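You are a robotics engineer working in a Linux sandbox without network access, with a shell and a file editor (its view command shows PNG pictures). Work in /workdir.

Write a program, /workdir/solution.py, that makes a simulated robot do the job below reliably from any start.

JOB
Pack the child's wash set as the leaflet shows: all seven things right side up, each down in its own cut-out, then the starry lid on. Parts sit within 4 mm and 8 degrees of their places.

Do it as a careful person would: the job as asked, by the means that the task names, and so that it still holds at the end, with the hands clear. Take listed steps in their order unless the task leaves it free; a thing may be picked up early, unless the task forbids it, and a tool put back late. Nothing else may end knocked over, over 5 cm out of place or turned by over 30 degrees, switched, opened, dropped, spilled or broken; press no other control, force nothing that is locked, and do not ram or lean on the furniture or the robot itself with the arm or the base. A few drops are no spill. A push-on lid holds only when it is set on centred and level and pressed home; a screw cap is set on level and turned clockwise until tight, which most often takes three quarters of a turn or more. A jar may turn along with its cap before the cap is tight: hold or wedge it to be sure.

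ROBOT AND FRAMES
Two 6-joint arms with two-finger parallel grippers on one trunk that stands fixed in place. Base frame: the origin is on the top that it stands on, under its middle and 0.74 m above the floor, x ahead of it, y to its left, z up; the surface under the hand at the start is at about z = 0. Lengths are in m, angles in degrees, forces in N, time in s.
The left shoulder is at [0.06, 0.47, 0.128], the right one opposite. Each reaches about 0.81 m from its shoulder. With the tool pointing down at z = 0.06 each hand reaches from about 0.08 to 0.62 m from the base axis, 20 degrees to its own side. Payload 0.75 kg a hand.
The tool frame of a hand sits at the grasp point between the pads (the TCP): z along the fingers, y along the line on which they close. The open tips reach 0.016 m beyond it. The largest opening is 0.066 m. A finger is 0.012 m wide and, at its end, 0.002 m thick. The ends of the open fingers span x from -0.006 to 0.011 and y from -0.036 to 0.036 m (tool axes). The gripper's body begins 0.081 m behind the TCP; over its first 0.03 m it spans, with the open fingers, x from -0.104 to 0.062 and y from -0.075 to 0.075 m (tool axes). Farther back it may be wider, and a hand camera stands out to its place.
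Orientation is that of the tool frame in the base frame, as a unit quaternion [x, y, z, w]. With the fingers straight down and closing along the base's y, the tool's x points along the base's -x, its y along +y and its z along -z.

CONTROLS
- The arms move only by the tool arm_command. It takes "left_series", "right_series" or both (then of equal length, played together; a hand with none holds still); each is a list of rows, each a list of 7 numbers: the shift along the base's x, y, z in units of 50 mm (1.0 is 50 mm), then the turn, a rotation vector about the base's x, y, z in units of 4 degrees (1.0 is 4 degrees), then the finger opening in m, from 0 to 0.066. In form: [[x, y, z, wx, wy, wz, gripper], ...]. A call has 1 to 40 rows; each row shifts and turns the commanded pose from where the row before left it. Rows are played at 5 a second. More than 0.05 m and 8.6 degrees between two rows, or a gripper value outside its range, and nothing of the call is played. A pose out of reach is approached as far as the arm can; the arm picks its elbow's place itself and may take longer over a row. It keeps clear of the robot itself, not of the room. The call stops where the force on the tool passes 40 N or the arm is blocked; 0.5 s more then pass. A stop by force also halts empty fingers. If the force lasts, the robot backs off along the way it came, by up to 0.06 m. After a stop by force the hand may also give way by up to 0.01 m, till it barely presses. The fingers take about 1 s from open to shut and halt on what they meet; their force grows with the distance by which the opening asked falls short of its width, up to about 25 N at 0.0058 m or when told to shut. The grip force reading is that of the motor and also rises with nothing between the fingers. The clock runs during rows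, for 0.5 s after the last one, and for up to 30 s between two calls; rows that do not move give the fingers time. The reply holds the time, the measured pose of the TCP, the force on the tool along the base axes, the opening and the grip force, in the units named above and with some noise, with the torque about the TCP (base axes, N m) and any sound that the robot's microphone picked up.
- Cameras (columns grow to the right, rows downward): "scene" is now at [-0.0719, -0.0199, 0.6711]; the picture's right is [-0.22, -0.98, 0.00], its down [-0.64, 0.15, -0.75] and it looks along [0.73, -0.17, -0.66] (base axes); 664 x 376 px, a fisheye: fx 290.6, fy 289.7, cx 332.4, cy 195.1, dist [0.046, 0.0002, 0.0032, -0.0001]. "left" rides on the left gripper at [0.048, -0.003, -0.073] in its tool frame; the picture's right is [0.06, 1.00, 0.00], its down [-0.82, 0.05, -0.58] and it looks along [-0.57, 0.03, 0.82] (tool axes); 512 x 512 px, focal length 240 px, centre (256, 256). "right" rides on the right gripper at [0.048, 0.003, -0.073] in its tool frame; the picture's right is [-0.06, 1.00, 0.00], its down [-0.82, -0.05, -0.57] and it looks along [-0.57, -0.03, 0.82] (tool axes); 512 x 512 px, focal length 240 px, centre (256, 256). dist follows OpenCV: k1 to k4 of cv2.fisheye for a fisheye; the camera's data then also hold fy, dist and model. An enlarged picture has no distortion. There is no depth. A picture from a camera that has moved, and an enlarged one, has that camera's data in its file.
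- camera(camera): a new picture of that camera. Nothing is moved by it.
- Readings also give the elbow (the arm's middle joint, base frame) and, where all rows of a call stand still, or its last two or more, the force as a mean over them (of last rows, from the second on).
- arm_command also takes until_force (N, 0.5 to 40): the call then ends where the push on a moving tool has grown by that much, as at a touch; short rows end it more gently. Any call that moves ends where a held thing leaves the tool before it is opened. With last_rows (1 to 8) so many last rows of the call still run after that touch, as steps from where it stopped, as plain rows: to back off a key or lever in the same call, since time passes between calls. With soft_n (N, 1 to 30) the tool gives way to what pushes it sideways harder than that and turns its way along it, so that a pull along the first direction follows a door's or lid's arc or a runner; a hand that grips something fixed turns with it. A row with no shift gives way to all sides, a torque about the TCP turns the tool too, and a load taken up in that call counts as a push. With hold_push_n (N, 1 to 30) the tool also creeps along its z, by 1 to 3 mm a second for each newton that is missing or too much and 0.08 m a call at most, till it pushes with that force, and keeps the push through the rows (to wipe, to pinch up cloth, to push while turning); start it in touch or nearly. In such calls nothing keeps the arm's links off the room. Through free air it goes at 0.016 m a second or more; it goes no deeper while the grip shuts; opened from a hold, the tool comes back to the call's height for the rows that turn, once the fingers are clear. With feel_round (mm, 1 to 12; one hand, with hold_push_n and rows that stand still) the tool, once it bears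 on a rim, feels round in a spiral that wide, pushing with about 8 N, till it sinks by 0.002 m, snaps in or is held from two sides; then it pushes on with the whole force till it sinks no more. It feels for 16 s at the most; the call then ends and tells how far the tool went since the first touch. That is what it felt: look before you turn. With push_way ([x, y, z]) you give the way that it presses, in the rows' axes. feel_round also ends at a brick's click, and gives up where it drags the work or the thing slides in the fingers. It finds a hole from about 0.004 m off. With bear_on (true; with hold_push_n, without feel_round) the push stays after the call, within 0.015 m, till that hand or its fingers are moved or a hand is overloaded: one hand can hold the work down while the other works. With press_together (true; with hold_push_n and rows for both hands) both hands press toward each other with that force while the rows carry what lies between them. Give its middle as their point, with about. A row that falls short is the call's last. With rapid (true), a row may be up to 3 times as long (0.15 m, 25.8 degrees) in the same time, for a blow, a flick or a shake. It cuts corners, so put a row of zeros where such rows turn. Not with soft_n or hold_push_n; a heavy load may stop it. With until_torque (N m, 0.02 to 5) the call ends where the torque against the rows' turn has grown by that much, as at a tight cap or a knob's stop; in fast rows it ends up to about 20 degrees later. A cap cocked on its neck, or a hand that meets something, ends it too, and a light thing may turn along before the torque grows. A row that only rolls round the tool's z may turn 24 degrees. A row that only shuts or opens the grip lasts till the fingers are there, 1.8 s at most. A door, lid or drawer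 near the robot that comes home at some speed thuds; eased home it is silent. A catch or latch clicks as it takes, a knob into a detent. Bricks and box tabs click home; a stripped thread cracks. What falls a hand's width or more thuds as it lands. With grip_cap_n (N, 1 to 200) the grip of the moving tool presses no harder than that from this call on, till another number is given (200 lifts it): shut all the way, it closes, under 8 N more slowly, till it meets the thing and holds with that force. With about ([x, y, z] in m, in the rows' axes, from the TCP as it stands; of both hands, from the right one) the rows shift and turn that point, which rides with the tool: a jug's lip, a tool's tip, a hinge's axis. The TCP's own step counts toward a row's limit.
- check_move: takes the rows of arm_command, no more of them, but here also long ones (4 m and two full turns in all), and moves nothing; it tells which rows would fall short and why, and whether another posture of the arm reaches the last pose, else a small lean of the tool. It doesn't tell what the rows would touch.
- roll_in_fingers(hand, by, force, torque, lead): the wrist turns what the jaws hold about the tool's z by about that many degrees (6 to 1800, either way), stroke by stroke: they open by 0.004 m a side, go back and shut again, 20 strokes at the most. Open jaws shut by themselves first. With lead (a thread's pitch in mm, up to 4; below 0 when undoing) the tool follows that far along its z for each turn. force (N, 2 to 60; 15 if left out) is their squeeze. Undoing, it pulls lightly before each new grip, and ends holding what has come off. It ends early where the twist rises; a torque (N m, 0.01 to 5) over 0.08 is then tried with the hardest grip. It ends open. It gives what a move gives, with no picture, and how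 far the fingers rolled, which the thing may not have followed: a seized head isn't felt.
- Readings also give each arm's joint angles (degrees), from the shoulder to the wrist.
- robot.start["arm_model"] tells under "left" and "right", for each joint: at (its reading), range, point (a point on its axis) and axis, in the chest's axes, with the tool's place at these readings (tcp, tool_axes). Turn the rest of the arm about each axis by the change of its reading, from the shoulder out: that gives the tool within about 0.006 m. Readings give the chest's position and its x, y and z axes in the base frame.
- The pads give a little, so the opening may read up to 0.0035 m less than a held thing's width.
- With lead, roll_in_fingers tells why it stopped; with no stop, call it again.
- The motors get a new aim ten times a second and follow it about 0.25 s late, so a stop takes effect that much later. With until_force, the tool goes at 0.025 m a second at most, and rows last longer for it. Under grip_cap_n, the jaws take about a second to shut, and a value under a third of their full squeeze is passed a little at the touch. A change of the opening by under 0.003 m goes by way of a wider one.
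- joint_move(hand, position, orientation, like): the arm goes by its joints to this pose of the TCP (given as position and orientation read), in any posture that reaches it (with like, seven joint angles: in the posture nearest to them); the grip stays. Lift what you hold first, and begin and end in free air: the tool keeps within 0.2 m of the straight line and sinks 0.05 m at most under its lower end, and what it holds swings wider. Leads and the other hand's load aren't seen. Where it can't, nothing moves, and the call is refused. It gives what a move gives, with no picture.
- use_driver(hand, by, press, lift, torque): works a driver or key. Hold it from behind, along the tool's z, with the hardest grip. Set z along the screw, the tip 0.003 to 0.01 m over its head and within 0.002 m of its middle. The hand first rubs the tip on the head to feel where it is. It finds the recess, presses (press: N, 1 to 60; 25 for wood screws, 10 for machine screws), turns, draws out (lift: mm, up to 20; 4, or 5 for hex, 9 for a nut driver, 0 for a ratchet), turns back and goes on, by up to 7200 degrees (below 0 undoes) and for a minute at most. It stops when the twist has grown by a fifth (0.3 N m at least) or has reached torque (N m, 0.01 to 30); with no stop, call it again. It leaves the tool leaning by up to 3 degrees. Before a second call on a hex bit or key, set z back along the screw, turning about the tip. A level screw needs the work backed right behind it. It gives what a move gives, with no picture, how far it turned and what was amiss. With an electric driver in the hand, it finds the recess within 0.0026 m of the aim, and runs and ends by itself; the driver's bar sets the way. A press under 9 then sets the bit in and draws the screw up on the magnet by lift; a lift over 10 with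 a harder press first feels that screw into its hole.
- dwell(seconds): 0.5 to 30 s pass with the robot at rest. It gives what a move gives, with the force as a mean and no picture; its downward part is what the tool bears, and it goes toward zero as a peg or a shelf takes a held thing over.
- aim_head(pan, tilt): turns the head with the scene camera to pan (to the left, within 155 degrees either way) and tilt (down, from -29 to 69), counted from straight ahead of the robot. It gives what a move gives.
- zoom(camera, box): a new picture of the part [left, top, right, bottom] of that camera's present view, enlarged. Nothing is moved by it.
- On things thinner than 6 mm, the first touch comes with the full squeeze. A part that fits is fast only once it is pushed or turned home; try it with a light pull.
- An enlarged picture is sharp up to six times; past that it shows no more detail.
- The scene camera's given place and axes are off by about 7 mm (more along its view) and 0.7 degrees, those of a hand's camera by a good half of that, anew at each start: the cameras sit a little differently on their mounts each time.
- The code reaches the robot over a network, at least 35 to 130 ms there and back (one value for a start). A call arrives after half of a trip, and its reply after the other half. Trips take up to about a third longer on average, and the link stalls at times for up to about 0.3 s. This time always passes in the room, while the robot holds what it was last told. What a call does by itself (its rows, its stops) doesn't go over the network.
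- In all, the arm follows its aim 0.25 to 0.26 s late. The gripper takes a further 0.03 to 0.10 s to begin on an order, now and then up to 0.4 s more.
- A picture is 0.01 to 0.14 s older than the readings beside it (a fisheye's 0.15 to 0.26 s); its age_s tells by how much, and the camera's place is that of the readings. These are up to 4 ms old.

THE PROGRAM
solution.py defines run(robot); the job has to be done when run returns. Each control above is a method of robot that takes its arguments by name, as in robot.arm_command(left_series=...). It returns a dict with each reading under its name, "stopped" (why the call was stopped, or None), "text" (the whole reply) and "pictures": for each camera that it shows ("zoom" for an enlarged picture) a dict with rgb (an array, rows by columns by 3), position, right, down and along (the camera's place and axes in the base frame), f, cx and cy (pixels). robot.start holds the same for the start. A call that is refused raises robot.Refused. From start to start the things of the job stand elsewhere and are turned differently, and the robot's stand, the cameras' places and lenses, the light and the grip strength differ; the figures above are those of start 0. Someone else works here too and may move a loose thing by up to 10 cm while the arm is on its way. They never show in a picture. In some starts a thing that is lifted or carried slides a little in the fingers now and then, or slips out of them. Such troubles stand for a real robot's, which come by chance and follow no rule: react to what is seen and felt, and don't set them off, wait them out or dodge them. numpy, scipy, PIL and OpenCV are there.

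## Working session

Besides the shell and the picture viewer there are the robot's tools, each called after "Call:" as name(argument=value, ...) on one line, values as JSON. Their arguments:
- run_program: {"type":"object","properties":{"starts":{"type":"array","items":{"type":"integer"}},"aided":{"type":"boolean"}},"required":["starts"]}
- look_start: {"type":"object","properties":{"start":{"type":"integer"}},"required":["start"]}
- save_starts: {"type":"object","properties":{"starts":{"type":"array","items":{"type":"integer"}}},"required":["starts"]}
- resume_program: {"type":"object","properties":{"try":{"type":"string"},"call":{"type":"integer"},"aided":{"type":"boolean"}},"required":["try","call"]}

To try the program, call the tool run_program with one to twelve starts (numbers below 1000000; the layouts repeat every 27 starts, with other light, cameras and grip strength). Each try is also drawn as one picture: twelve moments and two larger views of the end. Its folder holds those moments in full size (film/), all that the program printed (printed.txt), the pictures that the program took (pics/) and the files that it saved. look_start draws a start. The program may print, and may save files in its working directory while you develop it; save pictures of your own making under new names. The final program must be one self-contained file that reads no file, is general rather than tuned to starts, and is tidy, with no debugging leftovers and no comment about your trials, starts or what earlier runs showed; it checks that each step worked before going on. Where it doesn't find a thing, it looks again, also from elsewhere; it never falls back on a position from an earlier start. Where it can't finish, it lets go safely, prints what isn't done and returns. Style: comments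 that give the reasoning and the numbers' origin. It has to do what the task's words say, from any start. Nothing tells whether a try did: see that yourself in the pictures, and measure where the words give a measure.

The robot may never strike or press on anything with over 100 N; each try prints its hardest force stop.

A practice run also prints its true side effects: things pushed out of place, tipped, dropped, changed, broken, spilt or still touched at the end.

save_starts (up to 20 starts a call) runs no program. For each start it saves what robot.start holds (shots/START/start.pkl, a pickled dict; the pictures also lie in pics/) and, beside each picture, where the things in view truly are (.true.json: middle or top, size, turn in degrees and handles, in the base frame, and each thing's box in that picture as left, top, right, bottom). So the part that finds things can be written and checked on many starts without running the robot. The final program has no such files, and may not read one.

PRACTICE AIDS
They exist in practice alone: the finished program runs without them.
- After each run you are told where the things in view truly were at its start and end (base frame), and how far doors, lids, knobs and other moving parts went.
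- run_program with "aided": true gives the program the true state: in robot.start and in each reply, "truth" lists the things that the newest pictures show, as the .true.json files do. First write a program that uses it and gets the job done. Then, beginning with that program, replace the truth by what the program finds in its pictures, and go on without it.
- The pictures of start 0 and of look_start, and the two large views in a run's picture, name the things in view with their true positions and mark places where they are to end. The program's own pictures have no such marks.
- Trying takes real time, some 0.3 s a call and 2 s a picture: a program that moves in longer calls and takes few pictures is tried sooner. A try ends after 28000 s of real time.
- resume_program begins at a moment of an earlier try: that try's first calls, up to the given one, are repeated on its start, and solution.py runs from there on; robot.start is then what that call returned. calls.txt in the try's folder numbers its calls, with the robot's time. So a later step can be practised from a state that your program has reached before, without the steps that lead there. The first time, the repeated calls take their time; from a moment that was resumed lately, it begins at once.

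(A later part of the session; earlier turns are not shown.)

```bash
cd /workdir && cat src/20_shapes.py src/25_models.py
```

```text
# --------------------------------------------------------------------------------------
# Shapes. Each is known to the cameras by the borders of its own colour. A border is given
# as points, the directions along it, and the directions in which the colour ends.
# --------------------------------------------------------------------------------------

class Solid:
    """An upright convex prism with rounded edges."""

    def __init__(self, outline, low, high, rounding=0.0, glossy=False, spacing=2.5):
        self.outline, self.low, self.high = outline, low, high
        self.rounding, self.glossy = rounding, glossy
        self.corners = np.vstack([at_height(outline, low), at_height(outline, high)])
        core, n = grown(outline, -rounding), len(outline)
        foot, top = at_height(core, low + rounding), at_height(core, high - rounding)
        self.normals = np.vstack([at_height(side_normals(outline), 0), [0, 0, -1], [0, 0, 1]])
        self.offsets = np.r_[(self.normals[:n, :2] * outline).sum(1), -low, high]
        side = np.arange(n)
        faces = np.c_[np.r_[side, side, side], np.r_[[n] * n, [n + 1] * n, np.roll(side, 1)]]
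        self.points, self.along, line = sample_lines(
            np.vstack([foot, top, foot]),
            np.vstack([np.roll(foot, -1, 0), np.roll(top, -1, 0), top]), spacing)
        self.faces = faces[line]

    def silhouette(self, eye):
        """The edges between a face that the eye sees and one that it doesn't.

        A glossy side that is only grazed mirrors the table, so its top edge counts as well.
        """
        lit = unit(eye - self.points)[:, None] @ self.normals[self.faces].transpose(0, 2, 1)
        seen, grazed = lit[:, 0] > 0, lit[:, 0] < 0.25
        on = seen[:, 0] != seen[:, 1]
        if self.glossy:
            on |= seen.all(1) & (grazed[:, 0] != grazed[:, 1])
        points, along = self.points[on], self.along[on]
        out = unit(np.cross(along, points - eye))
        averted = self.normals[self.faces[np.arange(len(on)), lit[:, 0].argmin(1)]][on]
        out *= np.sign((out * averted).sum(1))[:, None]
        return points + self.rounding * out, along, out

    def covers(self, points, eye, margin=0.0):
        """Which of the points lie behind this solid as the eye sees them."""
        start = points @ self.normals.T - self.offsets - margin
        rate = (eye - points) @ self.normals.T
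        cut = -start / np.where(abs(rate) < 1e-9, 1e-9, rate)
        enter = np.where(rate < 0, cut, 0).max(1)
        leave = np.where(rate >= 0, cut, 1).min(1)
        return np.maximum(enter, 0) < np.minimum(leave, 1)


def flat_border(outline, z, spacing, closed=True):
    """The border along a level outline that has the colour on its left."""
    corners = at_height(outline, z)
    count = len(corners) - (not closed)
    points, along, _ = sample_lines(corners[:count], np.roll(corners, -1, 0)[:count], spacing)
    return points, along, np.cross(along, [0, 0, 1.0])


def joined(borders):
    return tuple(np.vstack(column) for column in zip(*borders))


def some(border, keep):
    return tuple(column[keep] for column in border)


def block_round(shape, place, margin):
    """Points that enclose a shape at its place with a margin to all sides."""
    low, high = shape.corners.min(0), shape.corners.max(0)
    outline = rectangle(*shape.size[:2], *(low + high)[:2] / 2)
    corners = apply(place, np.vstack([at_height(outline, 0), at_height(outline, high[2])]))
    return (corners[:, None] + at_height(circle(2 * margin, sides=8), 0)).reshape(-1, 3)


def lowest(shape, place):
    return apply(place, shape.corners)[:, 2].min()


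class Print:
    """An area on a face that lacks the colour. The face is given by a pose with z outward.

    edge: the only part of the outline that borders on the colour, if not all of it does.
    """

    def __init__(self, face, outline, edge=None, spacing=2.5):
        self.corners, self.normal = apply(face, at_height(outline, 0)), face[:3, 2]
        points, along, out = flat_border(outline[::-1] if edge is None else edge, 0, spacing, edge is None)
        self.border = apply(face, points), along @ face[:3, :3].T, out @ face[:3, :3].T

    def faces(self, eye):
        return unit(eye - self.corners[0]) @ self.normal > 0.25


class Thing:
    """A thing made of solids, with its origin under its middle and its length along x.

    The first solid is its coloured body; the others are pale.
    turns: how often in a full turn it fits its place.
    grip: (x, z, width): the fingertips' place on it, and its width there.
    plain: a test, given the eye, for the points of its silhouettes where its colour ends.
    words: points on its top that have a tint of its colour, unlike those opposite them.
    """

    def __init__(self, name, colour, solids, turns, grip, prints=(), plain=None, words=None):
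        self.name, self.colour, self.solids, self.turns = name, colour, solids, turns
        self.grip_x, self.grip_z, self.width = grip
        self.prints, self.plain, self.words = prints, plain, words
        self.corners = np.vstack([solid.corners for solid in solids])
        self.size = np.ptp(self.corners, axis=0)
        self.top = solids[0].high
        self.radius = np.linalg.norm(self.corners[:, :2], axis=1).max()
        low, high = solids[0].corners.min(0), solids[0].corners.max(0)
        self.middle = np.array([(low[0] + high[0]) / 2, 0, self.top / 2])     # of its body

    def turned(self, **angles):
        """Its pose in its own frame after a turn about its middle."""
        return pose(self.middle, **angles) @ pose(-self.middle)

    def borders(self, eye):
        body, found = self.solids[0], []
        for solid in self.solids:
            points, along, out = solid.silhouette(eye)
            keep = self.plain(points, eye) if self.plain else np.ones(len(points), bool)
            others = [other for other in self.solids[1:] if other is not solid]
            if solid is not body:       # a pale part shows where it stands before the body
                behind = eye + (points + 2 * out - eye) * 3
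                keep &= body.covers(behind, eye) & ~body.covers(points, eye, 0.5)
                for other in others:
                    keep &= ~other.covers(behind, eye)
                out = -out
            found.append(some((points, along, out), keep))
        found = joined(found + [area.border for area in self.prints if area.faces(eye)])
        for other in self.solids[1:]:
            found = some(found, ~other.covers(found[0], eye, -0.8))
        return found

    def patches(self, eye):
        """Convex patches, back to front, that make its picture: (corners, coloured)."""
        solids = sorted(self.solids, key=lambda s: -np.linalg.norm(s.corners.mean(0) - eye))
        return ([(solid.corners, solid is self.solids[0]) for solid in solids]
                + [(area.corners, False) for area in self.prints if area.faces(eye)])


class Box:
    """The box: 266 x 201 x 48 with 3 mm walls; its insert lies between 5 and 15 mm up."""

    name, colour, turns, words = 'box', 'teal', 1, None
    FLOOR, INSERT, RIM = 5.0, 15.0, 48.0
    OUTER, INNER = rectangle(266, 201), rectangle(260, 195)

    def __init__(self, cut_outs):
        self.cut_outs = cut_outs        # thing: outline, for those that are still empty
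        self.solids = [Solid(self.OUTER, 0, self.RIM, spacing=5)]
        self.corners, self.top, self.radius = self.solids[0].corners, self.INSERT, 167.0
        self.size = np.ptp(self.corners, axis=0)
        self.lips = {thing: (flat_border(outline, self.INSERT, 3), flat_border(outline, self.FLOOR, 3))
                     for thing, outline in cut_outs.items()}
        self.seam = flat_border(self.INNER[::-1], self.INSERT, 5)
        self.rim = flat_border(self.INNER[::-1], self.RIM, 5)
        self.walls = [Solid(rectangle(*((3, 201) if x else (266, 3)), 131.5 * x, 99 * y), 0, self.RIM, spacing=99)
                      for x, y in ((1, 0), (-1, 0), (0, 1), (0, -1))]

    def borders(self, eye):
        def passes(border, z, outline):
            """Whether the line of sight to each point is inside the outline at that height."""
            points = border[0]
            crossing = points + (eye - points) * (z - points[:, 2:]) / (eye[2] - points[:, 2:])
            outline = outline.astype(np.float32)
            return np.array([cv2.pointPolygonTest(outline, (x, y), True) > 0.7 for x, y, _ in crossing])

        # A cut-out's teal floor ends at the lip on the near side, at the wall's foot on the far.
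        within = [self.seam]
        for thing, outline in self.cut_outs.items():
            lip, foot = self.lips[thing]
            within += [some(lip, passes(lip, self.FLOOR, outline)),
                       some(foot, passes(foot, self.INSERT, outline))]
        within = joined(within)
        return joined([some(within, passes(within, self.RIM, self.INNER)),
                       some(self.rim, passes(self.rim, self.INSERT, grown(self.INNER, -2))),
                       self.solids[0].silhouette(eye)])

    def patches(self, eye):
        patches = [(self.corners, True), (at_height(self.INNER, self.INSERT), False)]
        patches += [(at_height(grown(outline, -2), 10), True) for outline in self.cut_outs.values()]
        for corner, following in zip(self.OUTER, np.roll(self.OUTER, -1, 0)):
            wall = np.array([corner, following])
            patches.append((np.vstack([at_height(wall, self.INSERT), at_height(wall, self.RIM)]), True))
        return patches


class Fingers:
    """The straight edges near the fingertips, in the tool frame, as the hand's camera sees them."""

    name, colour = 'fingers', 'dark'
    TIP = np.array([2.5, 0.0, 16.0])    # midway between the middles of the two tips

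    def __init__(self, opening):
        self.opening = opening

    def section(self, back, side):
        """A finger's corners so far behind its tip: a 10 x 1.8 mm end that widens as a wedge."""
        near, far = 5 + 0.2 * back, -5 - 0.367 * back
        inner, outer = 0.103 * back - 0.13, 1.64 + 0.443 * back
        corners = np.array([[near, inner, -back], [near, outer, -back],
                            [far, outer, -back], [far, inner, -back]])
        return (corners + [0, self.opening / 2, 0]) * [1, side, 1] + self.TIP

    def borders(self, eye):
        lines = []
        for side in (-1, 1):
            tip = self.section(0, side)
            lines += [(self.section(20, side)[1], tip[1], [1, 0, 0]), (tip[0], tip[3], [0, -side, 0]),
                      (tip[3], self.section(35, side)[3], [0, -side, 0])]
        starts, ends, outs = np.array(lines).transpose(1, 0, 2)
        points, along, line = sample_lines(starts, ends, 1.2)
        return points, along, outs[line]


# The set, as measured in close pictures. The tips grip 11 mm up, so that they stay just
# above the insert when a thing is down in its 10 mm deep cut-out.
ROUND = 24      # a round thing is tried at this many turns


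def carton(name, colour, length, width, height):
    """Along one edge of its top runs a band three waves long; each long side has a bar code.

    Below the band, the colour shows only where that side is well in view.
    """
    x = np.linspace(-length / 2, length / 2, 37)[1:-1]
    wave = np.c_[x, -width * (0.361 + 0.052 * np.sin(6 * np.pi * (x / length + 0.5)))]
    prints = [Print(pose((0, 0, height)), rectangle(length, 0.14 * width, 0, -0.43 * width), wave)]
    prints += [Print(pose(rz=end) @ pose((0, -width / 2, 0), rx=90),
                     rectangle(0.293 * length, 0.62 * height, 0.306 * length, 0.49 * height), spacing=1.5)
               for end in (0, 180)]

    def plain(points, eye):
        below_band = (points[:, 2] < height - 2) & (unit(eye)[1] < -0.3)
        return (points[:, 1] > -0.28 * width) | below_band | (unit(eye)[2] < 0.25)

    body = Solid(rectangle(length, width), 0, height, 1.3, glossy=True)
    return Thing(name, colour, [body], 2, (0, 11, width), prints, plain)


def tin(name, colour, diameter, height):
    """A coloured cap, 9 mm deep, on a pale pot."""
    return Thing(name, colour, [Solid(circle(diameter), height - 9, height, 1.3),
                                Solid(circle(diameter - 2, sides=12), 0, height - 9)],
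                 ROUND, (0, 11, diameter), plain=lambda p, eye: p[:, 2] > height - 9.5)


def shampoo():
    """Its cap is as pale as the table, but the label's upper line of words is green."""
    label = Print(pose((0, 0, 26)), rectangle(59.3, 26.7, -9.9))
    words = at_height(np.mgrid[-34:15:1.5, 1:9:1].reshape(2, -1).T, 26)
    return Thing('shampoo', 'green', [Solid(rectangle(76.2, 40, -9.9), 0, 26, 6, glossy=True),
                                      Solid(rectangle(20, 24, 38), 2, 24)],
                 1, (-8, 11, 40), [label], lambda p, eye: (p[:, 0] < 20) | (abs(p[:, 1]) > 14), words)


def boat():
    """Hull, cabin and funnel."""
    return Thing('bath boat', 'red',
                 [Solid(mirrored([(-31, -18), (11, -18), (31, -4)]), 0, 24.5, 2.5, glossy=True),
                  Solid(rectangle(25.7, 22, -11.2), 23, 32, 1.5),
                  Solid(circle(10, -11.2, 0, 12), 32, 39, 1)], 1, (-7, 11, 36))


def starry_lid():
    """A 21 mm deep lid with a round knob. The dots among its stars serve as marks."""
    dots = [(-128.9, 51.5, 5.4), (-123.1, -89.8, 6.1), (-116.2, -30.6, 7.1), (-103.8, -6.2, 6.7),
            (-92.8, -22.7, 6.9), (-72.7, 83.2, 5.9), (-61.1, -17.3, 7.0), (-39.3, 87.5, 7.1),
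            (-24.6, 97.1, 5.7), (-22.9, -44.5, 5.7), (-2.8, -76.6, 6.2), (-1.6, 85.4, 5.1),
            (12.0, -85.0, 6.6), (51.9, 7.3, 5.9), (55.2, 74.4, 6.7), (65.4, -20.1, 7.6),
            (82.9, -55.8, 5.0), (121.8, 99.4, 6.6)]
    return Thing('lid', 'teal', [Solid(rectangle(275, 210), 0, 21, 0.5, spacing=5),
                                 Solid(circle(29, sides=12), 21, 47)], 1, (0, 29, 29),
                 [Print(pose((0, 0, 21)), circle(d, x, y, 8), spacing=5) for x, y, d in dots],
                 lambda p, eye: np.hypot(p[:, 0], p[:, 1]) > 30)


# The leaflet's order: each thing, the middle of its cut-out in the box, and that cut-out's
# outline, which leaves 1.5 mm all round.
STEPS = [(carton('toothbrush carton', 'orange', 160, 22, 22), (-33, 67), rectangle(163, 25)),
         (tin('balm tin', 'pink', 34, 22), (94, 63), circle(37, sides=16)),
         (carton('tooth gel carton', 'blue', 108, 30, 26), (-60, 14), rectangle(111, 33)),
         (shampoo(), (64, 6), mirrored([(-49.5, -21.5), (29.5, -21.5), (29.5, -13.5), (49.5, -13.5)])),
         (carton('soap carton', 'yellow', 62, 44, 24), (-82, -52), rectangle(65, 47)),
         (tin('cream tin', 'purple', 48, 24), (-3, -52), circle(51, sides=16)),
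         (boat(), (77, -55), mirrored([(-32.5, -19.5), (11.5, -19.5), (32.5, -4.8)]))]
THINGS = [thing for thing, _, _ in STEPS]
CUT_OUTS = {thing: outline + middle for thing, middle, outline in STEPS}
LID = starry_lid()
HOMES = {thing: pose((*middle, Box.FLOOR)) for thing, middle, _ in STEPS}
HOMES[LID] = pose((0, 0, Box.RIM - 18))     # its 3 mm top rests on the rim
```

```bash
cd /workdir && cat src/30_vision.py
```

```text
# --------------------------------------------------------------------------------------
# Seeing
# --------------------------------------------------------------------------------------

# Hue, its half range, and the usual saturation, once the beige table is made neutral.
COLOURS = {'red': (2, 15, 0.7), 'orange': (28, 14, 0.7), 'yellow': (52, 15, 0.75),
           'green': (120, 45, 0.5), 'teal': (191, 20, 0.62), 'blue': (225, 18, 0.68),
           'purple': (264, 22, 0.58), 'pink': (320, 28, 0.26)}
EDGE_NOISE = 0.8    # px for one point; one alone is good to 0.2, but neighbours err alike


def camera_pose(data):
    T = np.eye(4)
    u, _, vt = np.linalg.svd(np.array([data['right'], data['down'], data['along']]).T)
    T[:3, :3] = u @ vt
    T[:3, 3] = 1000 * np.asarray(data['position'])
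    return T


def white_balance(rgb):
    """Gains that take most of the tint out of the table, the largest pale area in view.

    A quarter of it is left in, lest the table turn pink where it lies in bluish shade.
    """
    pixels = rgb[::4, ::4].reshape(-1, 3).astype(float)
    most = pixels.max(1)
    pale = (pixels.min(1) > 0.5 * most) & (most >= np.percentile(most, 50))
    table = np.median(pixels[pale], 0) + 1 if pale.sum() > 200 else np.ones(3)
    return (table[1] / table) ** 0.75


class Picture:
    """A pinhole picture, the place it was taken from, and what is known to hide parts of it."""

    def __init__(self, data, place, gain):
        self.rgb = data['rgb'].astype(np.float32) * np.float32(gain)
        self.place, self.f = place, data['f']
        self.centre = np.array([data['cx'], data['cy']]) - 0.5
        self.size = np.array(self.rgb.shape[1::-1])
        self.hidden = np.zeros(self.rgb.shape[:2], np.uint8)
        self.hsv = cv2.cvtColor(self.rgb, cv2.COLOR_RGB2HSV)
        self.maps = {}
        self.index = next(COUNTER); self.gain = gain  #DBG

    def project(self, points):
        local = apply(inverse(self.place), points)
        return local[..., :2] / np.maximum(local[..., 2:], 1.0) * self.f + self.centre

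    def on_plane(self, pixels, z):
        rays = np.c_[(np.atleast_2d(pixels) - self.centre) / self.f, np.ones(len(pixels))]
        rays = rays @ self.place[:3, :3].T
        eye = self.place[:3, 3]
        return eye + rays * ((z - eye[2]) / np.minimum(rays[:, 2], -0.05))[:, None]

    def colour(self, name):
        """How strongly each pixel has the colour: 0 for none, about 1 for the usual."""
        if name not in self.maps:
            hue, saturation, value = cv2.split(self.hsv)
            if name == 'dark':
                dim, bright = np.log(np.percentile(value, [20, 85]) + [5, 6])
                strength = np.clip((bright - np.log(value + 5)) / (bright - dim), 0, 1) ** 1.5
            else:
                middle, spread, usual = COLOURS[name]
                near = np.clip(2.5 - 2 * abs(wrap(hue - middle)) / spread, 0, 1)
                chroma = saturation * value / (value + 12)      # black has no hue to trust
                strength = near * np.maximum(chroma - 0.04, 0) / usual
            self.maps[name] = strength.astype(np.float32)
        return self.maps[name]

    def cover(self, points, margin=3):
        """A mask of the convex body with these corners."""
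        mask = np.zeros_like(self.hidden)
        hull = cv2.convexHull(np.clip(self.project(points), -9000, 9000).astype(np.int32))
        cv2.fillConvexPoly(mask, hull, 1)
        if margin:
            cv2.polylines(mask, [hull], True, 1, 2 * margin)
        return mask

    def mask(self, placed, margin=3):
        """A mask of shapes at their places, given as (shape, place)."""
        mask = np.zeros_like(self.hidden)
        for shape, place in placed:
            for solid in shape.solids:
                mask |= self.cover(apply(place, solid.corners), margin)
        return mask


def pick_pixels(image, pixels, outside=0.0):
    pixels = pixels.astype(np.float32)
    return cv2.remap(image, pixels[..., 0], pixels[..., 1], cv2.INTER_LINEAR,
                     borderMode=cv2.BORDER_CONSTANT, borderValue=outside)


def find_borders(picture, colour, pixels, normals, reach):
    """Looks along each normal for the end of the colour: (offsets in px, which were found)."""
    width = int(np.clip(reach, 4, 12))                  # of the two windows, in half pixels
    offsets = np.arange(-2 * reach - width - 5, 2 * reach + width + 6) / 2
    lines = pixels[:, None] + offsets[:, None] * normals[:, None]
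    aside = normals[:, None, ::-1] * [1, -1]
    strength = sum(pick_pixels(picture.colour(colour), lines + k * aside) for k in (-1, 0, 1)) / 3
    total = np.cumsum(strength, 1)
    at = np.arange(width + 5, len(offsets) - width - 5)
    inside = (total[:, at - 2] - total[:, at - 2 - width]) / width
    outside = (total[:, at + 1 + width] - total[:, at + 1]) / width
    step = (inside - outside) / (inside + 0.25)         # relative, as glare pales the colour
    best = np.argmax(step - 0.2 * abs(offsets[at]) / reach, 1)
    rows = np.arange(len(best))
    found = step[rows, best] > 0.4
    # The colour's strength isn't linear in the pixels, so the fine place comes from the
    # steepest change between the two sides' own colours.
    near = at[best][:, None] + np.arange(-5, 6)
    rgb = sum(pick_pixels(picture.rgb, lines[rows[:, None], near] + k * aside) for k in (-1, 0, 1))
    change = rgb[:, -2] - rgb[:, 1]
    slope = ((rgb[:, 2:] - rgb[:, :-2]) * change[:, None]).sum(2)
    peak = slope.max(1)
    found &= peak > 0.3 * (change ** 2).sum(1)          # the rim of a glare is soft
    weight = np.maximum(slope - 0.4 * peak[:, None], 0) + 1e-6
    return (weight * offsets[near[:, 1:-1]]).sum(1) / weight.sum(1), found


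class Fit:
    """A fitted pose, its uncertainty in its own axes, and how well the picture bears it out."""

    def __init__(self, place, covariance, hits, share):
        self.place, self.covariance, self.hits, self.share = place, covariance, hits, share
        self.score = 0.0        # of the match that it came from


def fit(shape, picture, guess, spread, reaches=(10, 6, 4, 3, 3), hidden=None, start=None):
    """Moves a shape till its borders lie on the picture's. spread: how far off the guess may be."""
    hidden = picture.hidden if hidden is None else picture.hidden | hidden
    stiffness = np.zeros((7, 7))
    spread = np.asarray(spread, float)
    stiffness[:6, :6] = np.linalg.inv(spread) if spread.ndim == 2 else np.diag(spread ** -2)
    stiffness[6, 6] = 0.3 ** -2         # the seventh unknown: px by which the colour spreads
    place, bloom = guess if start is None else start, 0.0
    for reach in reaches:
        view = inverse(picture.place) @ place
        points, along, out = shape.borders(inverse(view)[:3, 3])
        pixels = picture.project(apply(place, points))
        normals = unit(picture.project(apply(place, points + 0.1 * along)) - pixels)[:, ::-1] * [1, -1]
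        outward = picture.project(apply(place, points + 0.1 * out)) - pixels
        normals *= np.sign((normals * outward).sum(1))[:, None]
        shown = ((pixels > 6) & (pixels < picture.size - 7)).all(1) & (apply(view, points)[:, 2] > 15)
        shown[shown] = hidden[tuple(pixels[shown].round().astype(int).T[::-1])] == 0
        if shown.sum() < 8:
            return Fit(guess, np.linalg.inv(stiffness)[:6, :6], 0, 0.0)
        points, pixels, normals = points[shown], pixels[shown], normals[shown]
        offsets, found = find_borders(picture, shape.colour, pixels, normals, reach)
        seen = pixels + offsets[:, None] * normals
        for scale in (reach / 2, reach / 3, reach / 5):
            view = inverse(picture.place) @ place
            local = apply(view, points)
            flat = local[:, :2] / local[:, 2:]
            miss = ((seen - flat * picture.f - picture.centre) * normals).sum(1) - bloom
            pull = (np.c_[normals, -(normals * flat).sum(1)] * picture.f / local[:, 2:]) @ view[:3, :3]
            slopes = np.c_[pull, np.radians(np.cross(points, pull)), np.ones(len(pull))]
            weight = found / (1 + (miss / scale) ** 2) ** 2 / max(EDGE_NOISE, scale) ** 2
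            information = slopes.T @ (slopes * weight[:, None]) + stiffness
            strain = np.r_[to_step(inverse(guess) @ place), bloom]
            step = np.linalg.solve(information, slopes.T @ (weight * miss) - stiffness @ strain)
            place, bloom = place @ from_step(step), bloom + step[6]
    hits = found & (abs(miss - slopes @ step) < np.maximum(1.0, 0.3 * picture.f / local[:, 2]))
    result = Fit(place, np.linalg.inv(information)[:6, :6], int(hits.sum()), hits.mean())
    dbg_fit(shape, picture, guess, spread, reaches, hidden, start, result, (pixels, seen, found, hits, bloom, miss - slopes @ step, points))  #DBG
    return result


def match(shape, picture, near, reach, yaws, hidden=None):
    """Slides and turns a shape over a level plane: [(score up to 1, pose)], one for each yaw.

    near gives its height and lie. The picture is first redrawn as seen from straight above,
    so that one template serves for every place.
    """
    cell = max(1.5, shape.radius / 55)
    middle = apply(near, shape.corners.mean(0))
    level, eye = apply(near, [0, 0, shape.top])[2], picture.place[:3, 3]
    half = int((shape.radius + 35) / cell)
    span = np.arange(-half - int(reach / cell), half + int(reach / cell) + 1) * cell
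    grid = np.stack(np.broadcast_arrays(middle[0] + span, middle[1] + span[:, None], level), -1)
    known = 1 - (picture.hidden if hidden is None else picture.hidden | hidden)
    above = pick_pixels(known * np.clip(picture.colour(shape.colour) * 5 - 1.6, -1, 1), picture.project(grid))
    known = pick_pixels(known, picture.project(grid))
    results = []
    for yaw in yaws:
        place = pose(middle, rz=yaw) @ shifted(near, -middle)
        coloured, body = np.zeros((2, 2 * half + 1, 2 * half + 1), np.uint8)
        for corners, has_colour in shape.patches(apply(inverse(place), eye)):
            rays = apply(place, corners) - eye
            flat = (eye + rays * (level - eye[2]) / rays[:, 2:] - middle)[:, :2] / cell + half
            hull = cv2.convexHull((flat * 16).astype(np.int32))
            cv2.fillConvexPoly(coloured, hull, int(has_colour), shift=4)
            cv2.fillConvexPoly(body, hull, 1, shift=4)
        bare = cv2.dilate(body, np.ones((7, 7), np.uint8)) - coloured
        template = np.float32(coloured / max(coloured.sum(), 1) - bare / bare.sum()) / 2
        _, score, _, at = cv2.minMaxLoc(cv2.matchTemplate(above, template, cv2.TM_CCORR))
        shown = (abs(template) * known[at[1]:, at[0]:][:len(body), :len(body)]).sum()
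        results.append((score / max(shown, 0.4), shifted(place, [span[at[0] + half], span[at[1] + half], 0])))
    return results


def merit(shape, picture, found):
    """Borders found less borders missed. A tie goes to the upright, and a label's words count."""
    value = found.hits * (2 - 1 / max(found.share, 0.01)) + 4 * found.place[2, 2]
    if shape.words is not None and apply(inverse(found.place), picture.place[:3, 3])[2] > shape.top + 10:
        both = [apply(T, shape.words) for T in (found.place, found.place @ shape.turned(rz=180))]
        tints = np.log(pick_pixels(picture.rgb, picture.project(both)).mean(1) + 1) @ [-0.5, 1, -0.5]
        value += np.clip(600 * (tints[0] - tints[1]), -40, 40)
    return value


def in_base_axes(place, spread):
    """A spread along and about the base's axes, for a shape at that place."""
    return spread_about(shifted(inverse(place), -inverse(place)[:3, 3]), spread)


def right_way(thing, picture, found, spread, hidden=None, tumbled=False):
    """A silhouette hardly tells a thing's ends or faces apart, so its other ways are tried."""
    ends = (0,) if thing.turns == ROUND else (0, 180)
    rolls = (0, 90, 180, 270) if tumbled and thing is not LID else (0,)
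    best, most = found, merit(thing, picture, found) + 4
    for turn in [thing.turned(rx=roll, rz=end) for roll in rolls for end in ends][1:]:
        guess = found.place @ turn
        other = fit(thing, picture, guess, in_base_axes(guess, spread), (10, 8, 5, 3, 3), hidden)
        other.score = found.score
        if other.hits and merit(thing, picture, other) > most:
            best, most = other, merit(thing, picture, other)
    return best


def attitudes(thing):
    """The ways in which a thing that has fallen may be tipped, some 20 degrees apart."""
    if thing is LID:
        return [thing.turned(rx=a, ry=b) for a in (0, -12, 12) for b in (0, -10, 10)]
    pitches = (0,) if thing.turns == ROUND else (0, -18, 18) if thing.size[0] > 120 else np.linspace(-90, 90, 9)
    rolls = np.arange(0, 181 if thing.turns == ROUND else 360, 22.5)
    return [thing.turned(rx=roll, ry=pitch) for roll in rolls for pitch in pitches]


def locate(shape, picture, near, reach, yaws, spread, hidden=None, heights=(0,), rough=3, tumbled=False):
    """Matches a shape within reach of a place and fits it there. None if it isn't there.

    rough: mm by which the match may be off, which sets how far the fit looks at first.
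    tumbled: it may lie in any attitude.
    """
    matches = []
    for turn in attitudes(shape) if tumbled else [np.eye(4)]:
        found = sorted(((score, start, z) for z in heights for score, start in
                        match(shape, picture, shifted(near, [0, 0, z]) @ turn, reach, yaws, hidden)),
                       key=lambda found: -found[0])
        matches += found[:1 if tumbled else 4]
    blur = int(np.clip(rough * picture.f / np.linalg.norm((picture.place - near)[:3, 3]), 6, 24))
    LOCATES.append(dict(name=shape.name, index=picture.index, place=picture.place.copy(), gain=picture.gain, t=CLOCK[0], near=near, reach=reach, yaws=list(yaws), spread=spread, heights=heights, rough=rough, tumbled=tumbled, cuts=[t.name for t in getattr(shape, 'cut_outs', ())], hidden=cv2.imencode('.png', picture.hidden if hidden is None else picture.hidden | hidden)[1]))  #DBG
    fits = []
    # Most things come to rest on a face, so such attitudes get a head start.
    for score, start, z in sorted(matches, key=lambda found: -found[0] - 0.2 * abs(found[1][2, :3]).max() ** 8)[:24]:
        if score < 0.3:
            continue
        guess = shifted(start, [0, 0, -z])
        found = fit(shape, picture, guess, in_base_axes(guess, spread),
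                    (blur, blur, blur // 2 + 3, 6, 4, 3, 3), hidden, start)
        found.score = score
        if found.hits >= 10:
            fits.append(found)
        if found.share > 0.8 and not tumbled:
            break
    best = max(fits, key=lambda found: merit(shape, picture, found), default=None)
    if best and isinstance(shape, Thing):
        best = right_way(shape, picture, best, spread, hidden, tumbled)
    return best if best and best.share > 0.4 else None
```

```bash
cd /workdir && cat src/35_scene.py
```

```text
# --------------------------------------------------------------------------------------
# The table as the head sees it
# --------------------------------------------------------------------------------------

ON_TABLE = [10, 10, 1.5, 0.5, 0.5, 6]   # spread of a guess for a thing that lies flat
ANYHOW = [8, 8, 12, 12, 12, 8]          # and for one that may lie on or against others


class Head:
    """The scene camera. Its place is given only to 7 mm and 0.7 degrees, and is corrected."""

    AIMS = [(5, 55), (25, 50), (-15, 50), (5, 66)]      # the first shows the whole table

    def __init__(self, robot):
        self.robot, self.lens = robot, robot.start['pictures']['scene']
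        self.correction, self.gain, self.aim, self.given = np.eye(4), None, None, None

    def turn_to(self, aim):
        if aim != self.aim:
            self.robot.aim_head(pan=aim[0], tilt=aim[1])
            self.aim = aim
            self.given = camera_pose(self.robot.camera(camera='scene')['pictures']['scene'])
            next(COUNTER)  #DBG

    def look(self, points):
        """An enlarged, undistorted picture that takes in these points."""
        local = apply(inverse(self.given @ self.correction), points)
        angle = np.arctan2(np.linalg.norm(local[:, :2], axis=1), local[:, 2])[:, None]
        bent = angle * (1 + self.lens['dist'][0] * angle ** 2)
        pixels = unit(local[:, :2]) * bent * self.lens['f'] + [self.lens['cx'], self.lens['cy']]
        box = square_about(pixels, 60, self.lens['rgb'].shape[1::-1])
        data = self.robot.zoom(camera='scene', box=box)['pictures']['zoom']
        if self.gain is None:
            self.gain = white_balance(data['rgb'])
        return Picture(data, self.given @ self.correction, self.gain)


def square_about(pixels, least, size):
    """A square box round these pixels that stays within a picture of that size."""
    low, high = np.clip(pixels.min(0), 0, size), np.clip(pixels.max(0), 0, size)
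    side = np.clip((high - low).max(), least, min(size))
    corner = np.clip((low + high - side) / 2, 0, np.subtract(size, side))
    return [int(v) for v in (*corner, *(corner + side))]


def levelled(place, z=0.0):
    return pose((place[0, 3], place[1, 3], z), rz=yaw_of(place))


def on_board(points):
    """From the leaflet's own (rightward, upward) to its frame: it leans back by 27 degrees."""
    right, up = np.asarray(points, float).T
    return np.c_[up * np.sin(np.radians(27)), -right, up * np.cos(np.radians(27))]


BOARD = on_board([(-210, 0), (210, 0), (210, 297), (-210, 297)])        # an A3 sheet


def find_leaflet(picture):
    """The middle of the leaflet's foot, found by the three teal lids in its bottom row."""
    lids = [np.array(outline, float) for outline in (
        [(-186, 37), (-127, 26), (-116, 63), (-175, 75)], [(-74, 33), (7, 17), (25, 73), (-58, 91)],
        [(82, 15), (171, 15), (171, 84), (82, 84)])]
    inside, outside = (on_board(np.vstack([flat_border(grown(lid, by), 0, 14)[0][:, :2]
                                           for lid in lids for by in rings]))
                       for rings in ((-3, -11), (3, 9)))
    teal = np.clip(picture.colour('teal') * 3 - 0.8, 0, 1)
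    best = np.array([560.0, 0, 0])
    for reach, steps in (((200, 280, 24), (29, 41, 9)), ((14, 14, 6), (9, 9, 9))):
        x, y, yaws = (np.linspace(b - r, b + r, n) for b, r, n in zip(best, reach, steps))
        places = at_height(np.stack(np.meshgrid(x, y), -1).reshape(-1, 2), 0)[:, None]
        scores = np.array([
            sum(sign * pick_pixels(teal, picture.project(places + apply(pose(rz=yaw), marks))).mean(1)
                for sign, marks in ((1, inside), (-1, outside))) for yaw in yaws])
        turn, at = np.unravel_index(scores.argmax(), scores.shape)
        best = np.r_[places[at, 0, :2], yaws[turn]]
    note('leaflet', best, scores.max())  #DBG
    return pose((*best[:2], 0), rz=best[2]) if scores.max() > 0.55 else None


def find_edge(picture, start, way, length):
    """How far from the base, along way, the pale table ends. start: a line across the way."""
    steps = np.arange(0, length, 3.0)
    points = np.linspace(*start, 25)[:, None] + steps[:, None] * way
    value = np.log(pick_pixels(picture.hsv[..., 2], picture.project(points), np.nan) + 10)
    drop = np.median(np.nan_to_num(value[:, :-6] - value[:, 6:]), 0)
    first = np.argmax(drop > 0.7 * drop.max())
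    return (points[0, first + 5] @ way) if drop.max() > 0.1 else None


def all_yaws(thing):
    """Turns so close that its ends are at most 7 mm from the nearest."""
    return np.arange(0, 360, np.clip(800 / thing.radius, 5, 15))


def locate_tumbled(thing, picture, middle, reach, hidden):
    """Finds a thing in any attitude, with its middle near a point."""
    return locate(thing, picture, pose(middle - thing.middle), reach, all_yaws(thing), ANYHOW, hidden,
                  rough=12 if thing is LID else 4, tumbled=True)


class Table:
    """Where everything stands, as last seen."""

    HALVES = [at_height(rectangle(720, 640, 370, y), 0) for y in (290, -230)]

    def __init__(self, robot):
        self.head = Head(robot)
        self.places, self.packed = {}, []
        self.astray = set()         # things that may have fallen, and so may lie anyhow
        self.box, self.box_place, self.leaflet = Box(CUT_OUTS), None, None
        self.edges = {}

    def set_packed(self, thing, packed):
        self.packed = [other for other in self.packed if other is not thing] + [thing] * packed
        self.box = Box({other: outline for other, outline in CUT_OUTS.items() if other not in self.packed})
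        self.places.pop(thing, None)
        self.astray = self.astray - {thing} if packed else self.astray | {thing}

    def contents(self, box_place):
        return [(thing, box_place @ HOMES[thing]) for thing in self.packed]

    def over_box(self, point, margin=0):
        return (abs(apply(inverse(self.box_place), point)[:2]) < Box.OUTER[2] + margin).all()

    def walls_before(self, picture, point):
        """A mask of those walls of the box that stand between the camera and a point."""
        mask = np.zeros_like(picture.hidden)
        eye, point = apply(inverse(self.box_place), [picture.place[:3, 3], point])
        for wall in self.box.walls:
            middle = wall.corners.mean(0) * [1, 1, 0]
            if ((eye - middle) @ middle) * ((point - middle) @ middle) < 0:
                mask |= picture.cover(apply(self.box_place, wall.corners), 2)
        return mask

    def record(self, thing, place):
        """A camera tells depth least well, but nothing lies under the table or the box's floor."""
        floor = Box.FLOOR if thing is not LID and self.over_box(apply(place, thing.middle)) else 0
        self.places[thing] = shifted(place, [0, 0, max(floor - lowest(thing, place), 0)])

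    def survey(self, arms, wanted=None):
        """Looks for the box and all that is loose, from more aims till the wanted thing is seen."""
        loose = [thing for thing in [LID] + THINGS
                 if thing not in self.packed and all(arm.held is not thing for arm in arms)]
        for aim in Head.AIMS:
            self.head.turn_to(aim)
            pictures = [self.head.look(half) for half in self.HALVES]
            for picture in pictures:
                for arm in arms:
                    picture.hidden |= arm.mask(picture)
            if LID in loose and LID in self.astray and self.find(LID, pictures, self.head.look):
                loose.remove(LID)       # it comes first, as it may hide the box
            if not self.find_box(pictures) and (LID in loose or LID not in self.astray):
                continue
            loose = [thing for thing in loose if not self.find(thing, pictures, self.head.look)]
            if wanted not in loose:
                return True
            self.astray.add(wanted)
        if self.box_place is None:
            raise Setback("I can't see the box")
        return False

    def find_box(self, pictures):
        if self.box_place is None:
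            return self.find_fixtures(pictures)
        found = self.search(self.box, pictures)
        if found:
            self.box_place = levelled(found.place)
        return bool(found)

    def find_fixtures(self, pictures):
        """The first sight of the box, which levels the camera, the leaflet and the table's edges."""
        left, right = pictures
        self.leaflet = find_leaflet(right)
        found = self.search(self.box, pictures)
        if not found:
            return False
        self.box_place = levelled(found.place)
        move = self.box_place @ inverse(found.place)
        self.head.correction = inverse(self.head.given) @ move @ self.head.given
        for picture in pictures:
            picture.place = move @ picture.place
        self.leaflet = find_leaflet(right)
        if self.leaflet is None:
            self.leaflet = find_leaflet(left)
        self.edges = {'left': find_edge(left, ([400, 440, 0], [700, 440, 0]), [0, 1, 0], 400),
                      'far': find_edge(left, ([660, 380, 0], [660, 520, 0]), [1, 0, 0], 300),
                      'right': find_edge(right, ([450, -440, 0], [720, -440, 0]), [0, -1, 0], 300)}
        note('edges', self.edges, 'correction', to_step(self.head.correction))  #DBG
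        return True

    def find(self, thing, pictures, look_closer):
        found = self.search(thing, pictures, look_closer)
        if found:
            self.record(thing, found.place)
        return bool(found)

    def search(self, shape, pictures, look_closer=None):
        """The best fit of a shape at any of the largest patches of its colour."""
        astray, fits, tried = shape in self.astray, [], []
        for picture in pictures:
            hidden = picture.hidden.copy()
            if self.leaflet is not None:
                hidden |= picture.cover(apply(self.leaflet, BOARD), 0)
            if shape is LID and not astray:
                hidden |= picture.mask([(self.box, self.box_place)], 1)
            elif shape is self.box and LID in self.places:
                hidden |= picture.mask([(LID, self.places[LID])], 1)
            patches = (picture.colour(shape.colour) > 0.4) & (hidden == 0)
            _, _, stats, middles = cv2.connectedComponentsWithStats(patches.astype(np.uint8))
            middles = picture.on_plane(middles[1:], shape.top)
            area = stats[1:, 4] * (np.linalg.norm(middles - picture.place[:3, 3], axis=1) / picture.f) ** 2
            area *= (middles[:, 1] > -560) & (middles[:, 0] > -80) & (middles[:, 0] < 820)
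            for patch in np.argsort(-area)[:2]:
                middle = middles[patch]
                if area[patch] < (0.03 if astray else 0.1) * shape.size[0] * shape.size[1]:
                    break
                if not astray:
                    fits.append(self.identify(shape, picture, middle, hidden))
                elif all(np.linalg.norm(middle - other) > shape.radius for other in tried):
                    tried.append(middle)
                    fits.append(self.identify_astray(shape, look_closer, middle))
                    if fits[-1] and fits[-1].share > 0.8:
                        break
        best = max(filter(None, fits), key=lambda found: found.score * found.share, default=None)
        note('search', shape.name, *((best.score, best.share, best.hits, apply(best.place, getattr(shape, 'middle', [0, 0, 0])), yaw_of(best.place), 'tilt', tilt_of(best.place)) if best else ()))  #DBG
        return best

    def identify(self, shape, picture, middle, hidden):
        """A shape that stands on the table, with a patch of its colour about that middle."""
        near = pose((*middle[:2], 0))
        if shape is self.box and self.box_place is None:
            return locate(shape, picture, near, 190, range(0, 360, 4), [10, 10, 15, 2, 2, 6], hidden)
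        if shape is self.box:       # once it is full, it looks the same either way round
            return locate(shape, picture, near, 190, yaw_of(self.box_place) + np.arange(-60, 61, 4), ON_TABLE, hidden)
        if shape is LID:
            return locate(shape, picture, near, 190, range(0, 180, 4), ON_TABLE, hidden)
        return locate(shape, picture, near, shape.radius, [0] if shape.turns == ROUND else all_yaws(shape),
                      ON_TABLE, hidden | self.walls_before(picture, middle))

    def identify_astray(self, thing, look_closer, middle):
        """From a closer picture: as ever if it plainly stands on the table, else in any attitude."""
        reach = 150 if thing is LID else max(thing.radius / 2, 25)
        picture = look_closer(middle + at_height(circle(2 * thing.radius + 2 * reach, sides=8), 0))
        hidden = picture.hidden if thing is LID else self.walls_before(picture, middle)
        flat = None if self.over_box(middle, -10) else self.identify(thing, picture, middle, hidden)
        if flat and flat.share > 0.8:
            return right_way(thing, picture, flat, ON_TABLE, hidden, tumbled=True)
        fits = [flat, locate_tumbled(thing, picture, middle, reach, hidden)]
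        return max(filter(None, fits), key=lambda found: merit(thing, picture, found), default=None)
```

```bash
cd /workdir && cat src/40_arm.py src/90_run.py dev/build.py dev/exp.py
```

```text
# --------------------------------------------------------------------------------------
# An arm with its gripper and camera
# --------------------------------------------------------------------------------------

# Links as robot.start['arm_model'] has them; the upper arm has a kink of 60 mm.
UPPER_ARM, KINK = np.hypot(60, 300), np.degrees(np.arctan2(60, 300))
FOREARM, HAND = 300.0, 199.8
WIDEST = 66.0


def tool_pose(place, yaw, lean=0.0):
    """Fingers down, their tips leaning toward yaw; the camera is on the side away from yaw."""
    return pose(place, 0, 180 - lean, yaw)


def joint_frames(side, q):
    """The frames at the shoulder, at the elbow, at the wrist and of the tool."""
    shoulder = pose((60, 470 * side, 128), 0, q[1], -side * q[0])
    elbow = shoulder @ pose((60, 0, 300), 0, q[2])
    wrist = elbow @ pose((0, 0, FOREARM), 0, q[4], -side * q[3])
    return shoulder, elbow, wrist, wrist @ pose((0, 0, HAND), rz=-side * q[5])


def joints_for(side, T):
    """The joint angles for a tool pose, elbow up; None if it is too far."""
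    x, y, z = T[:3, 3] - HAND * T[:3, 2] - [60, 470 * side, 128]
    cosine = (x * x + y * y + z * z - UPPER_ARM ** 2 - FOREARM ** 2) / (2 * UPPER_ARM * FOREARM)
    if abs(cosine) >= 1:
        return None
    bend = np.arccos(cosine)
    raised = np.arctan2(np.hypot(x, y), z) - np.arctan2(FOREARM * np.sin(bend), UPPER_ARM + FOREARM * cosine)
    azimuth, raised, bend = np.degrees([np.arctan2(y, x), raised, bend])
    M = pose(ry=raised + bend, rz=azimuth)[:3, :3].T @ T[:3, :3]
    twist, pitch, roll = np.degrees([np.arctan2(M[1, 2], M[0, 2]), np.arccos(np.clip(M[2, 2], -1, 1)),
                                     np.arctan2(M[2, 1], -M[2, 0])])
    return np.array([-side * azimuth, raised - KINK, bend + KINK, -side * twist, pitch, -side * roll])


def gripper_points(opening):
    """The fingers and, filling out the span given for the body, a cross of three blocks."""
    fingers = Fingers(opening)
    sections = [fingers.section(back, side) for side in (-1, 1)
                for back in (0, 6, 12, 18, 24, 28, 32, 36, 42, 52, 66)]
    rail, camera, bracket = rectangle(52, 150, 2), rectangle(24, 28, 52), rectangle(46, 48, -81)
    blocks = [at_height(outline, z) for outline, heights in
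              ((rail, (-81, -108)), (camera, (-64, -88)), (bracket, (-92, -138))) for z in heights]
    return np.vstack(sections + blocks + [[section[1:3].mean(0) for section in sections],
                                          flat_border(rail, -81, 35)[0]])


class Arm:
    """Poses given to it and told by it are true ones, as far as its cameras have shown them.

    Its joints sag and stick: each moves only while its command leads it by a certain angle.
    The usual leads are added to every path, and what free moves still miss is learned.
    """

    STILL = np.array([0.015, 0.015, 0.025, 0.05, 0.05, 0.08])   # what the readings resolve

    def __init__(self, robot, hand):
        self.robot, self.hand, self.side = robot, hand, 1 if hand == 'left' else -1
        self.shoulder = np.array([60, 470 * self.side, 128.0])
        self.turn, self.shift = np.eye(3), np.zeros(3)      # from read poses to true ones
        self.ready, self.gain, self.bias = False, None, np.zeros(6)
        self.take_readings(robot.start)
        self.command, self.in_step, self.asked = self.joints, False, WIDEST
        self.given_mount = inverse(self.read) @ camera_pose(robot.start['pictures'][hand])
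        self.mount = self.given_mount
        self.held, self.hold = None, None       # a thing, and its pose in the tool frame

    def take_readings(self, reply):
        self.read = pose(1000 * np.array(reply[self.hand + '_position']))
        self.read[:3, :3] = Rotation.from_quat(reply[self.hand + '_orientation']).as_matrix()
        self.opening = 1000 * reply[self.hand + '_opening']
        CLOCK[0] = reply['time_s']; self.force = reply[self.hand + '_ft_force']  #DBG

    @property
    def joints(self):
        """From the pose, which is read more finely than the joints are."""
        return joints_for(self.side, self.read)

    @property
    def tool(self):
        T = shifted(self.read, self.shift)
        T[:3, :3] = self.turn @ T[:3, :3]
        return T

    def as_read(self, T):
        T = shifted(T, -self.shift)
        T[:3, :3] = self.turn.T @ T[:3, :3]
        return T

    def solve(self, T):
        return joints_for(self.side, self.as_read(T))

    def correct(self, true_tool):
        """The readings are off by a few degrees and mm, and by much the same in all postures."""
        self.turn = true_tool[:3, :3] @ self.read[:3, :3].T
        self.shift = true_tool[:3, 3] - self.read[:3, 3]

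    def rows(self, commands):
        rows, last = [], joint_frames(self.side, self.command)[3]
        for q in commands:
            T = joint_frames(self.side, q)[3]
            step = np.r_[(T - last)[:3, 3], to_step(T @ inverse(last))[3:]]
            parts = int(max(np.linalg.norm(step[:3]) / 48, np.linalg.norm(step[3:]) / 8.4)) + 1
            rows += [(step / parts / [50, 50, 50, 4, 4, 4]).tolist() + [self.asked / 1000]] * parts
            last = T
        return rows

    def play(self, commands):
        rows = self.rows(commands)
        for first in range(0, len(rows), 40):
            reply = self.robot.arm_command(**{self.hand + '_series': rows[first:first + 40]})
            self.take_readings(reply)
            if reply['stopped']:
                self.command, self.in_step = self.joints, False
                raise Setback(f"the {self.hand} arm was stopped: {reply['stopped']}")
        self.command = commands[-1]

    def lead(self, q, way):
        """By how much each joint's command must lead it. The shoulder's load grows with the reach."""
        reach = np.linalg.norm(joint_frames(self.side, q)[2][:2, 3] - self.shoulder[:2])
        sag = np.array([0, 0.15 - reach / 350, -0.5, 0, 0, 0])
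        friction = np.array([0.3, 0.25 + reach / 1000, 0.38, 0.18, 0.25, 0.3])
        return sag + self.bias + way * friction

    def follow(self, path, free=True):
        """Goes through joint angles, a row for each. free: nothing will be touched."""
        start = self.joints
        at, way, commands = start, np.zeros(6), []
        for q in path:
            moves = abs(q - at) > self.STILL
            way = np.where(moves, np.sign(q - at), way)
            if not commands:            # take up the slack first, so that all joints set off together
                commands.append(at + self.lead(at, way))
            at = np.where(moves, q, at)
            commands.append(at + self.lead(at, way))
        self.play(commands)
        MOVES.append((CLOCK[0], self.hand, start, np.array(path), commands[-1], self.joints, self.bias.copy(), self.bias.copy(), way, free, self.force))  #DBG
        if free:    # most of one move's miss is chance, so a third of it is learned
            stuck = abs(self.joints - start) < self.STILL
            self.bias = np.clip(self.bias + np.clip((at - self.joints) / 3 + 0.06 * way * stuck, -0.4, 0.4), -1.5, 1.5)

    def line_to(self, goal, step):
        """Joint angles along the straight line to a nearby pose, so many mm apart, or None."""
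        start = self.tool
        move = np.r_[(goal - start)[:3, 3], to_step(goal @ inverse(start))[3:]]
        count = int(max(np.linalg.norm(move[:3]) / step, np.linalg.norm(move[3:]) / 4)) + 1
        path = []
        for part in np.arange(1, count + 1) / count:
            T = shifted(start, part * move[:3])
            T[:3, :3] = from_step(part * move)[:3, :3] @ start[:3, :3]
            path.append(self.solve(T))
        within = all(q is not None and abs(q[5] - self.joints[5]) < 90 and abs(q[5]) < 174 for q in path)
        return path if within else None

    def straight(self, goal, step=15.0, free=True):
        path = self.line_to(goal, step)
        if path is None:
            raise Setback(f'the {self.hand} arm is at the end of its reach')
        self.follow(path, free)

    def rise(self, by):
        """Straight up; an arm that is stretched out too far for that swings up from its shoulder."""
        if by > 1:
            swing = np.degrees(by / np.linalg.norm((self.tool[:3, 3] - self.shoulder)[:2]))
            self.follow(self.line_to(shifted(self.tool, [0, 0, by]), 15)
                        or [self.joints - [0, swing * n / 4, 0, 0, 0, 0] for n in range(1, 5)], free=False)

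    def offset(self, T):
        """From the read pose to another: the shift of the load or the tips, and the turn."""
        point = self.hold[:3, 3] if self.held else Fingers.TIP
        return np.r_[apply(T, point) - apply(self.read, point), yaw_of(T @ inverse(self.read))]

    def nudge(self, goal, free=True):
        """A move of a few mm that leaves the tilt to itself.

        The two joints that tilt the hand move only in jerks of half a degree, 2 mm at the tips.
        """
        start, used = self.joints, np.eye(6)[[0, 1, 2, 5]]
        slopes = np.array([self.offset(joint_frames(self.side, start + 0.1 * joint)[3]) / 0.1 for joint in used])
        wanted = self.offset(self.as_read(goal))
        move = np.linalg.solve(slopes.T, wanted) @ used
        count = int(np.linalg.norm(wanted[:3]) / 4) + 1
        self.follow([start + move * (n + 1) / count for n in range(count)], free)

    def settle(self, goal, within=0.7):
        """Goes to a nearby pose, and nudges while the readings say that it isn't there.

        Every move ends about 1 mm off by chance, so a near miss is left alone.
        """
        if np.linalg.norm((goal - self.tool)[:3, 3]) > 9 or tilt_of(goal @ inverse(self.tool)) > 0.9:
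            self.straight(goal)
        for _ in range(4):
            miss = self.offset(self.as_read(goal))
            note('   settle', miss)  #DBG
            if np.linalg.norm(miss * [1, 1, 0.35, 1]) < within:
                break
            self.nudge(goal)

    def resume(self):
        """At the start and after a stop the commanded pose isn't known; a joint move sets it."""
        T = shifted(self.read, [0, 0, 5])
        reply = self.robot.joint_move(hand=self.hand, position=(T[:3, 3] / 1000).tolist(),
                                      orientation=Rotation.from_matrix(T[:3, :3]).as_quat().tolist())
        self.take_readings(reply)
        self.command, self.in_step = joints_for(self.side, T), not reply['stopped']

    def grip(self, opening):
        self.asked = float(np.clip(opening, 0, WIDEST))
        self.play([self.command] * 2)

    def look(self, points=None):
        """A picture from the hand, enlarged round these points, with the fingers masked."""
        if points is None:
            data = self.robot.camera(camera=self.hand)['pictures'][self.hand]
        else:
            lens = self.robot.start['pictures'][self.hand]
            local = apply(inverse(self.tool @ self.mount), points)
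            pixels = local[:, :2] / np.maximum(local[:, 2:], 20) * lens['f'] + [lens['cx'], lens['cy']]
            box = square_about(pixels, 200, lens['rgb'].shape[1::-1])
            data = self.robot.zoom(camera=self.hand, box=box)['pictures']['zoom']
        self.read = camera_pose(data) @ inverse(self.given_mount)       # the joints creep a little
        if self.gain is None:
            self.gain = white_balance(data['rgb'])
        picture = Picture(data, self.tool @ self.mount, self.gain)
        fingers = Fingers(self.opening)
        for side in (-1, 1):
            wedge = np.vstack([fingers.section(0, side), fingers.section(70, side)])
            carriage = np.vstack([at_height(rectangle(42, 70, -9, side * (self.opening / 2 + 45)), z) for z in (-22, -75)])
            picture.hidden |= picture.cover(apply(self.tool, wedge), 5) | picture.cover(apply(self.tool, carriage))
        return picture

    def mask(self, picture):
        """What the gripper and forearm hide in another camera's picture."""
        _, elbow, wrist, _ = joint_frames(self.side, self.joints)
        cube = np.vstack([at_height(rectangle(90, 90), z) for z in (-45, 45)])
        elbow, wrist = elbow[:3, 3] + cube, wrist[:3, 3] + cube
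        return (picture.cover(apply(self.tool, gripper_points(self.opening)), 5)
                | picture.cover(np.vstack([elbow, wrist]))
                | picture.cover(np.vstack([wrist, apply(self.tool, cube - [0, 0, 130])])))

    def find_fingertips(self):
        """The camera sits some mm off its given place; the fingertips show where it is."""
        self.grip(40)
        fingers = Fingers(self.opening)
        picture = self.look(apply(self.tool, at_height(rectangle(70, 80), 10)))
        picture.hidden[:] = 0
        found = fit(fingers, picture, self.tool, [4, 4, 4, 0.4, 0.4, 0.4], (50, 30, 15, 10, 6, 4))
        note('fingers', self.hand, found.share, to_step(inverse(self.tool) @ found.place), self.gain)  #DBG
        if found.share < 0.6:
            raise Setback(f"the {self.hand} hand's camera doesn't show its fingertips")
        self.mount = inverse(found.place) @ picture.place


def run(robot):
    try:  #DBG
        Job(robot).run()  #DBG
    finally:  #DBG
        print('time', CLOCK[0]); dbg_save()  #DBG
    return  #DBG
    Job(robot).run()
import glob,sys
final='final' in sys.argv
t=''.join(open(f).read() for f in sorted(glob.glob('/workdir/src/*.py')))
if final: t=''.join(l for l in t.splitlines(True) if '#DBG' not in l)
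open('/workdir/solution.py','w').write(t); compile(t,'solution.py','exec'); print(len(t.splitlines()),'lines')
# python3 dev/exp.py FILE : builds solution.py from the library plus an experiment's run()
import glob,sys
t=''.join(open(f).read() for f in sorted(glob.glob('/workdir/src/[1-8]*.py')))+'\n'+open(sys.argv[1]).read()
open('/workdir/solution.py','w').write(t); compile(t,'solution.py','exec')
```

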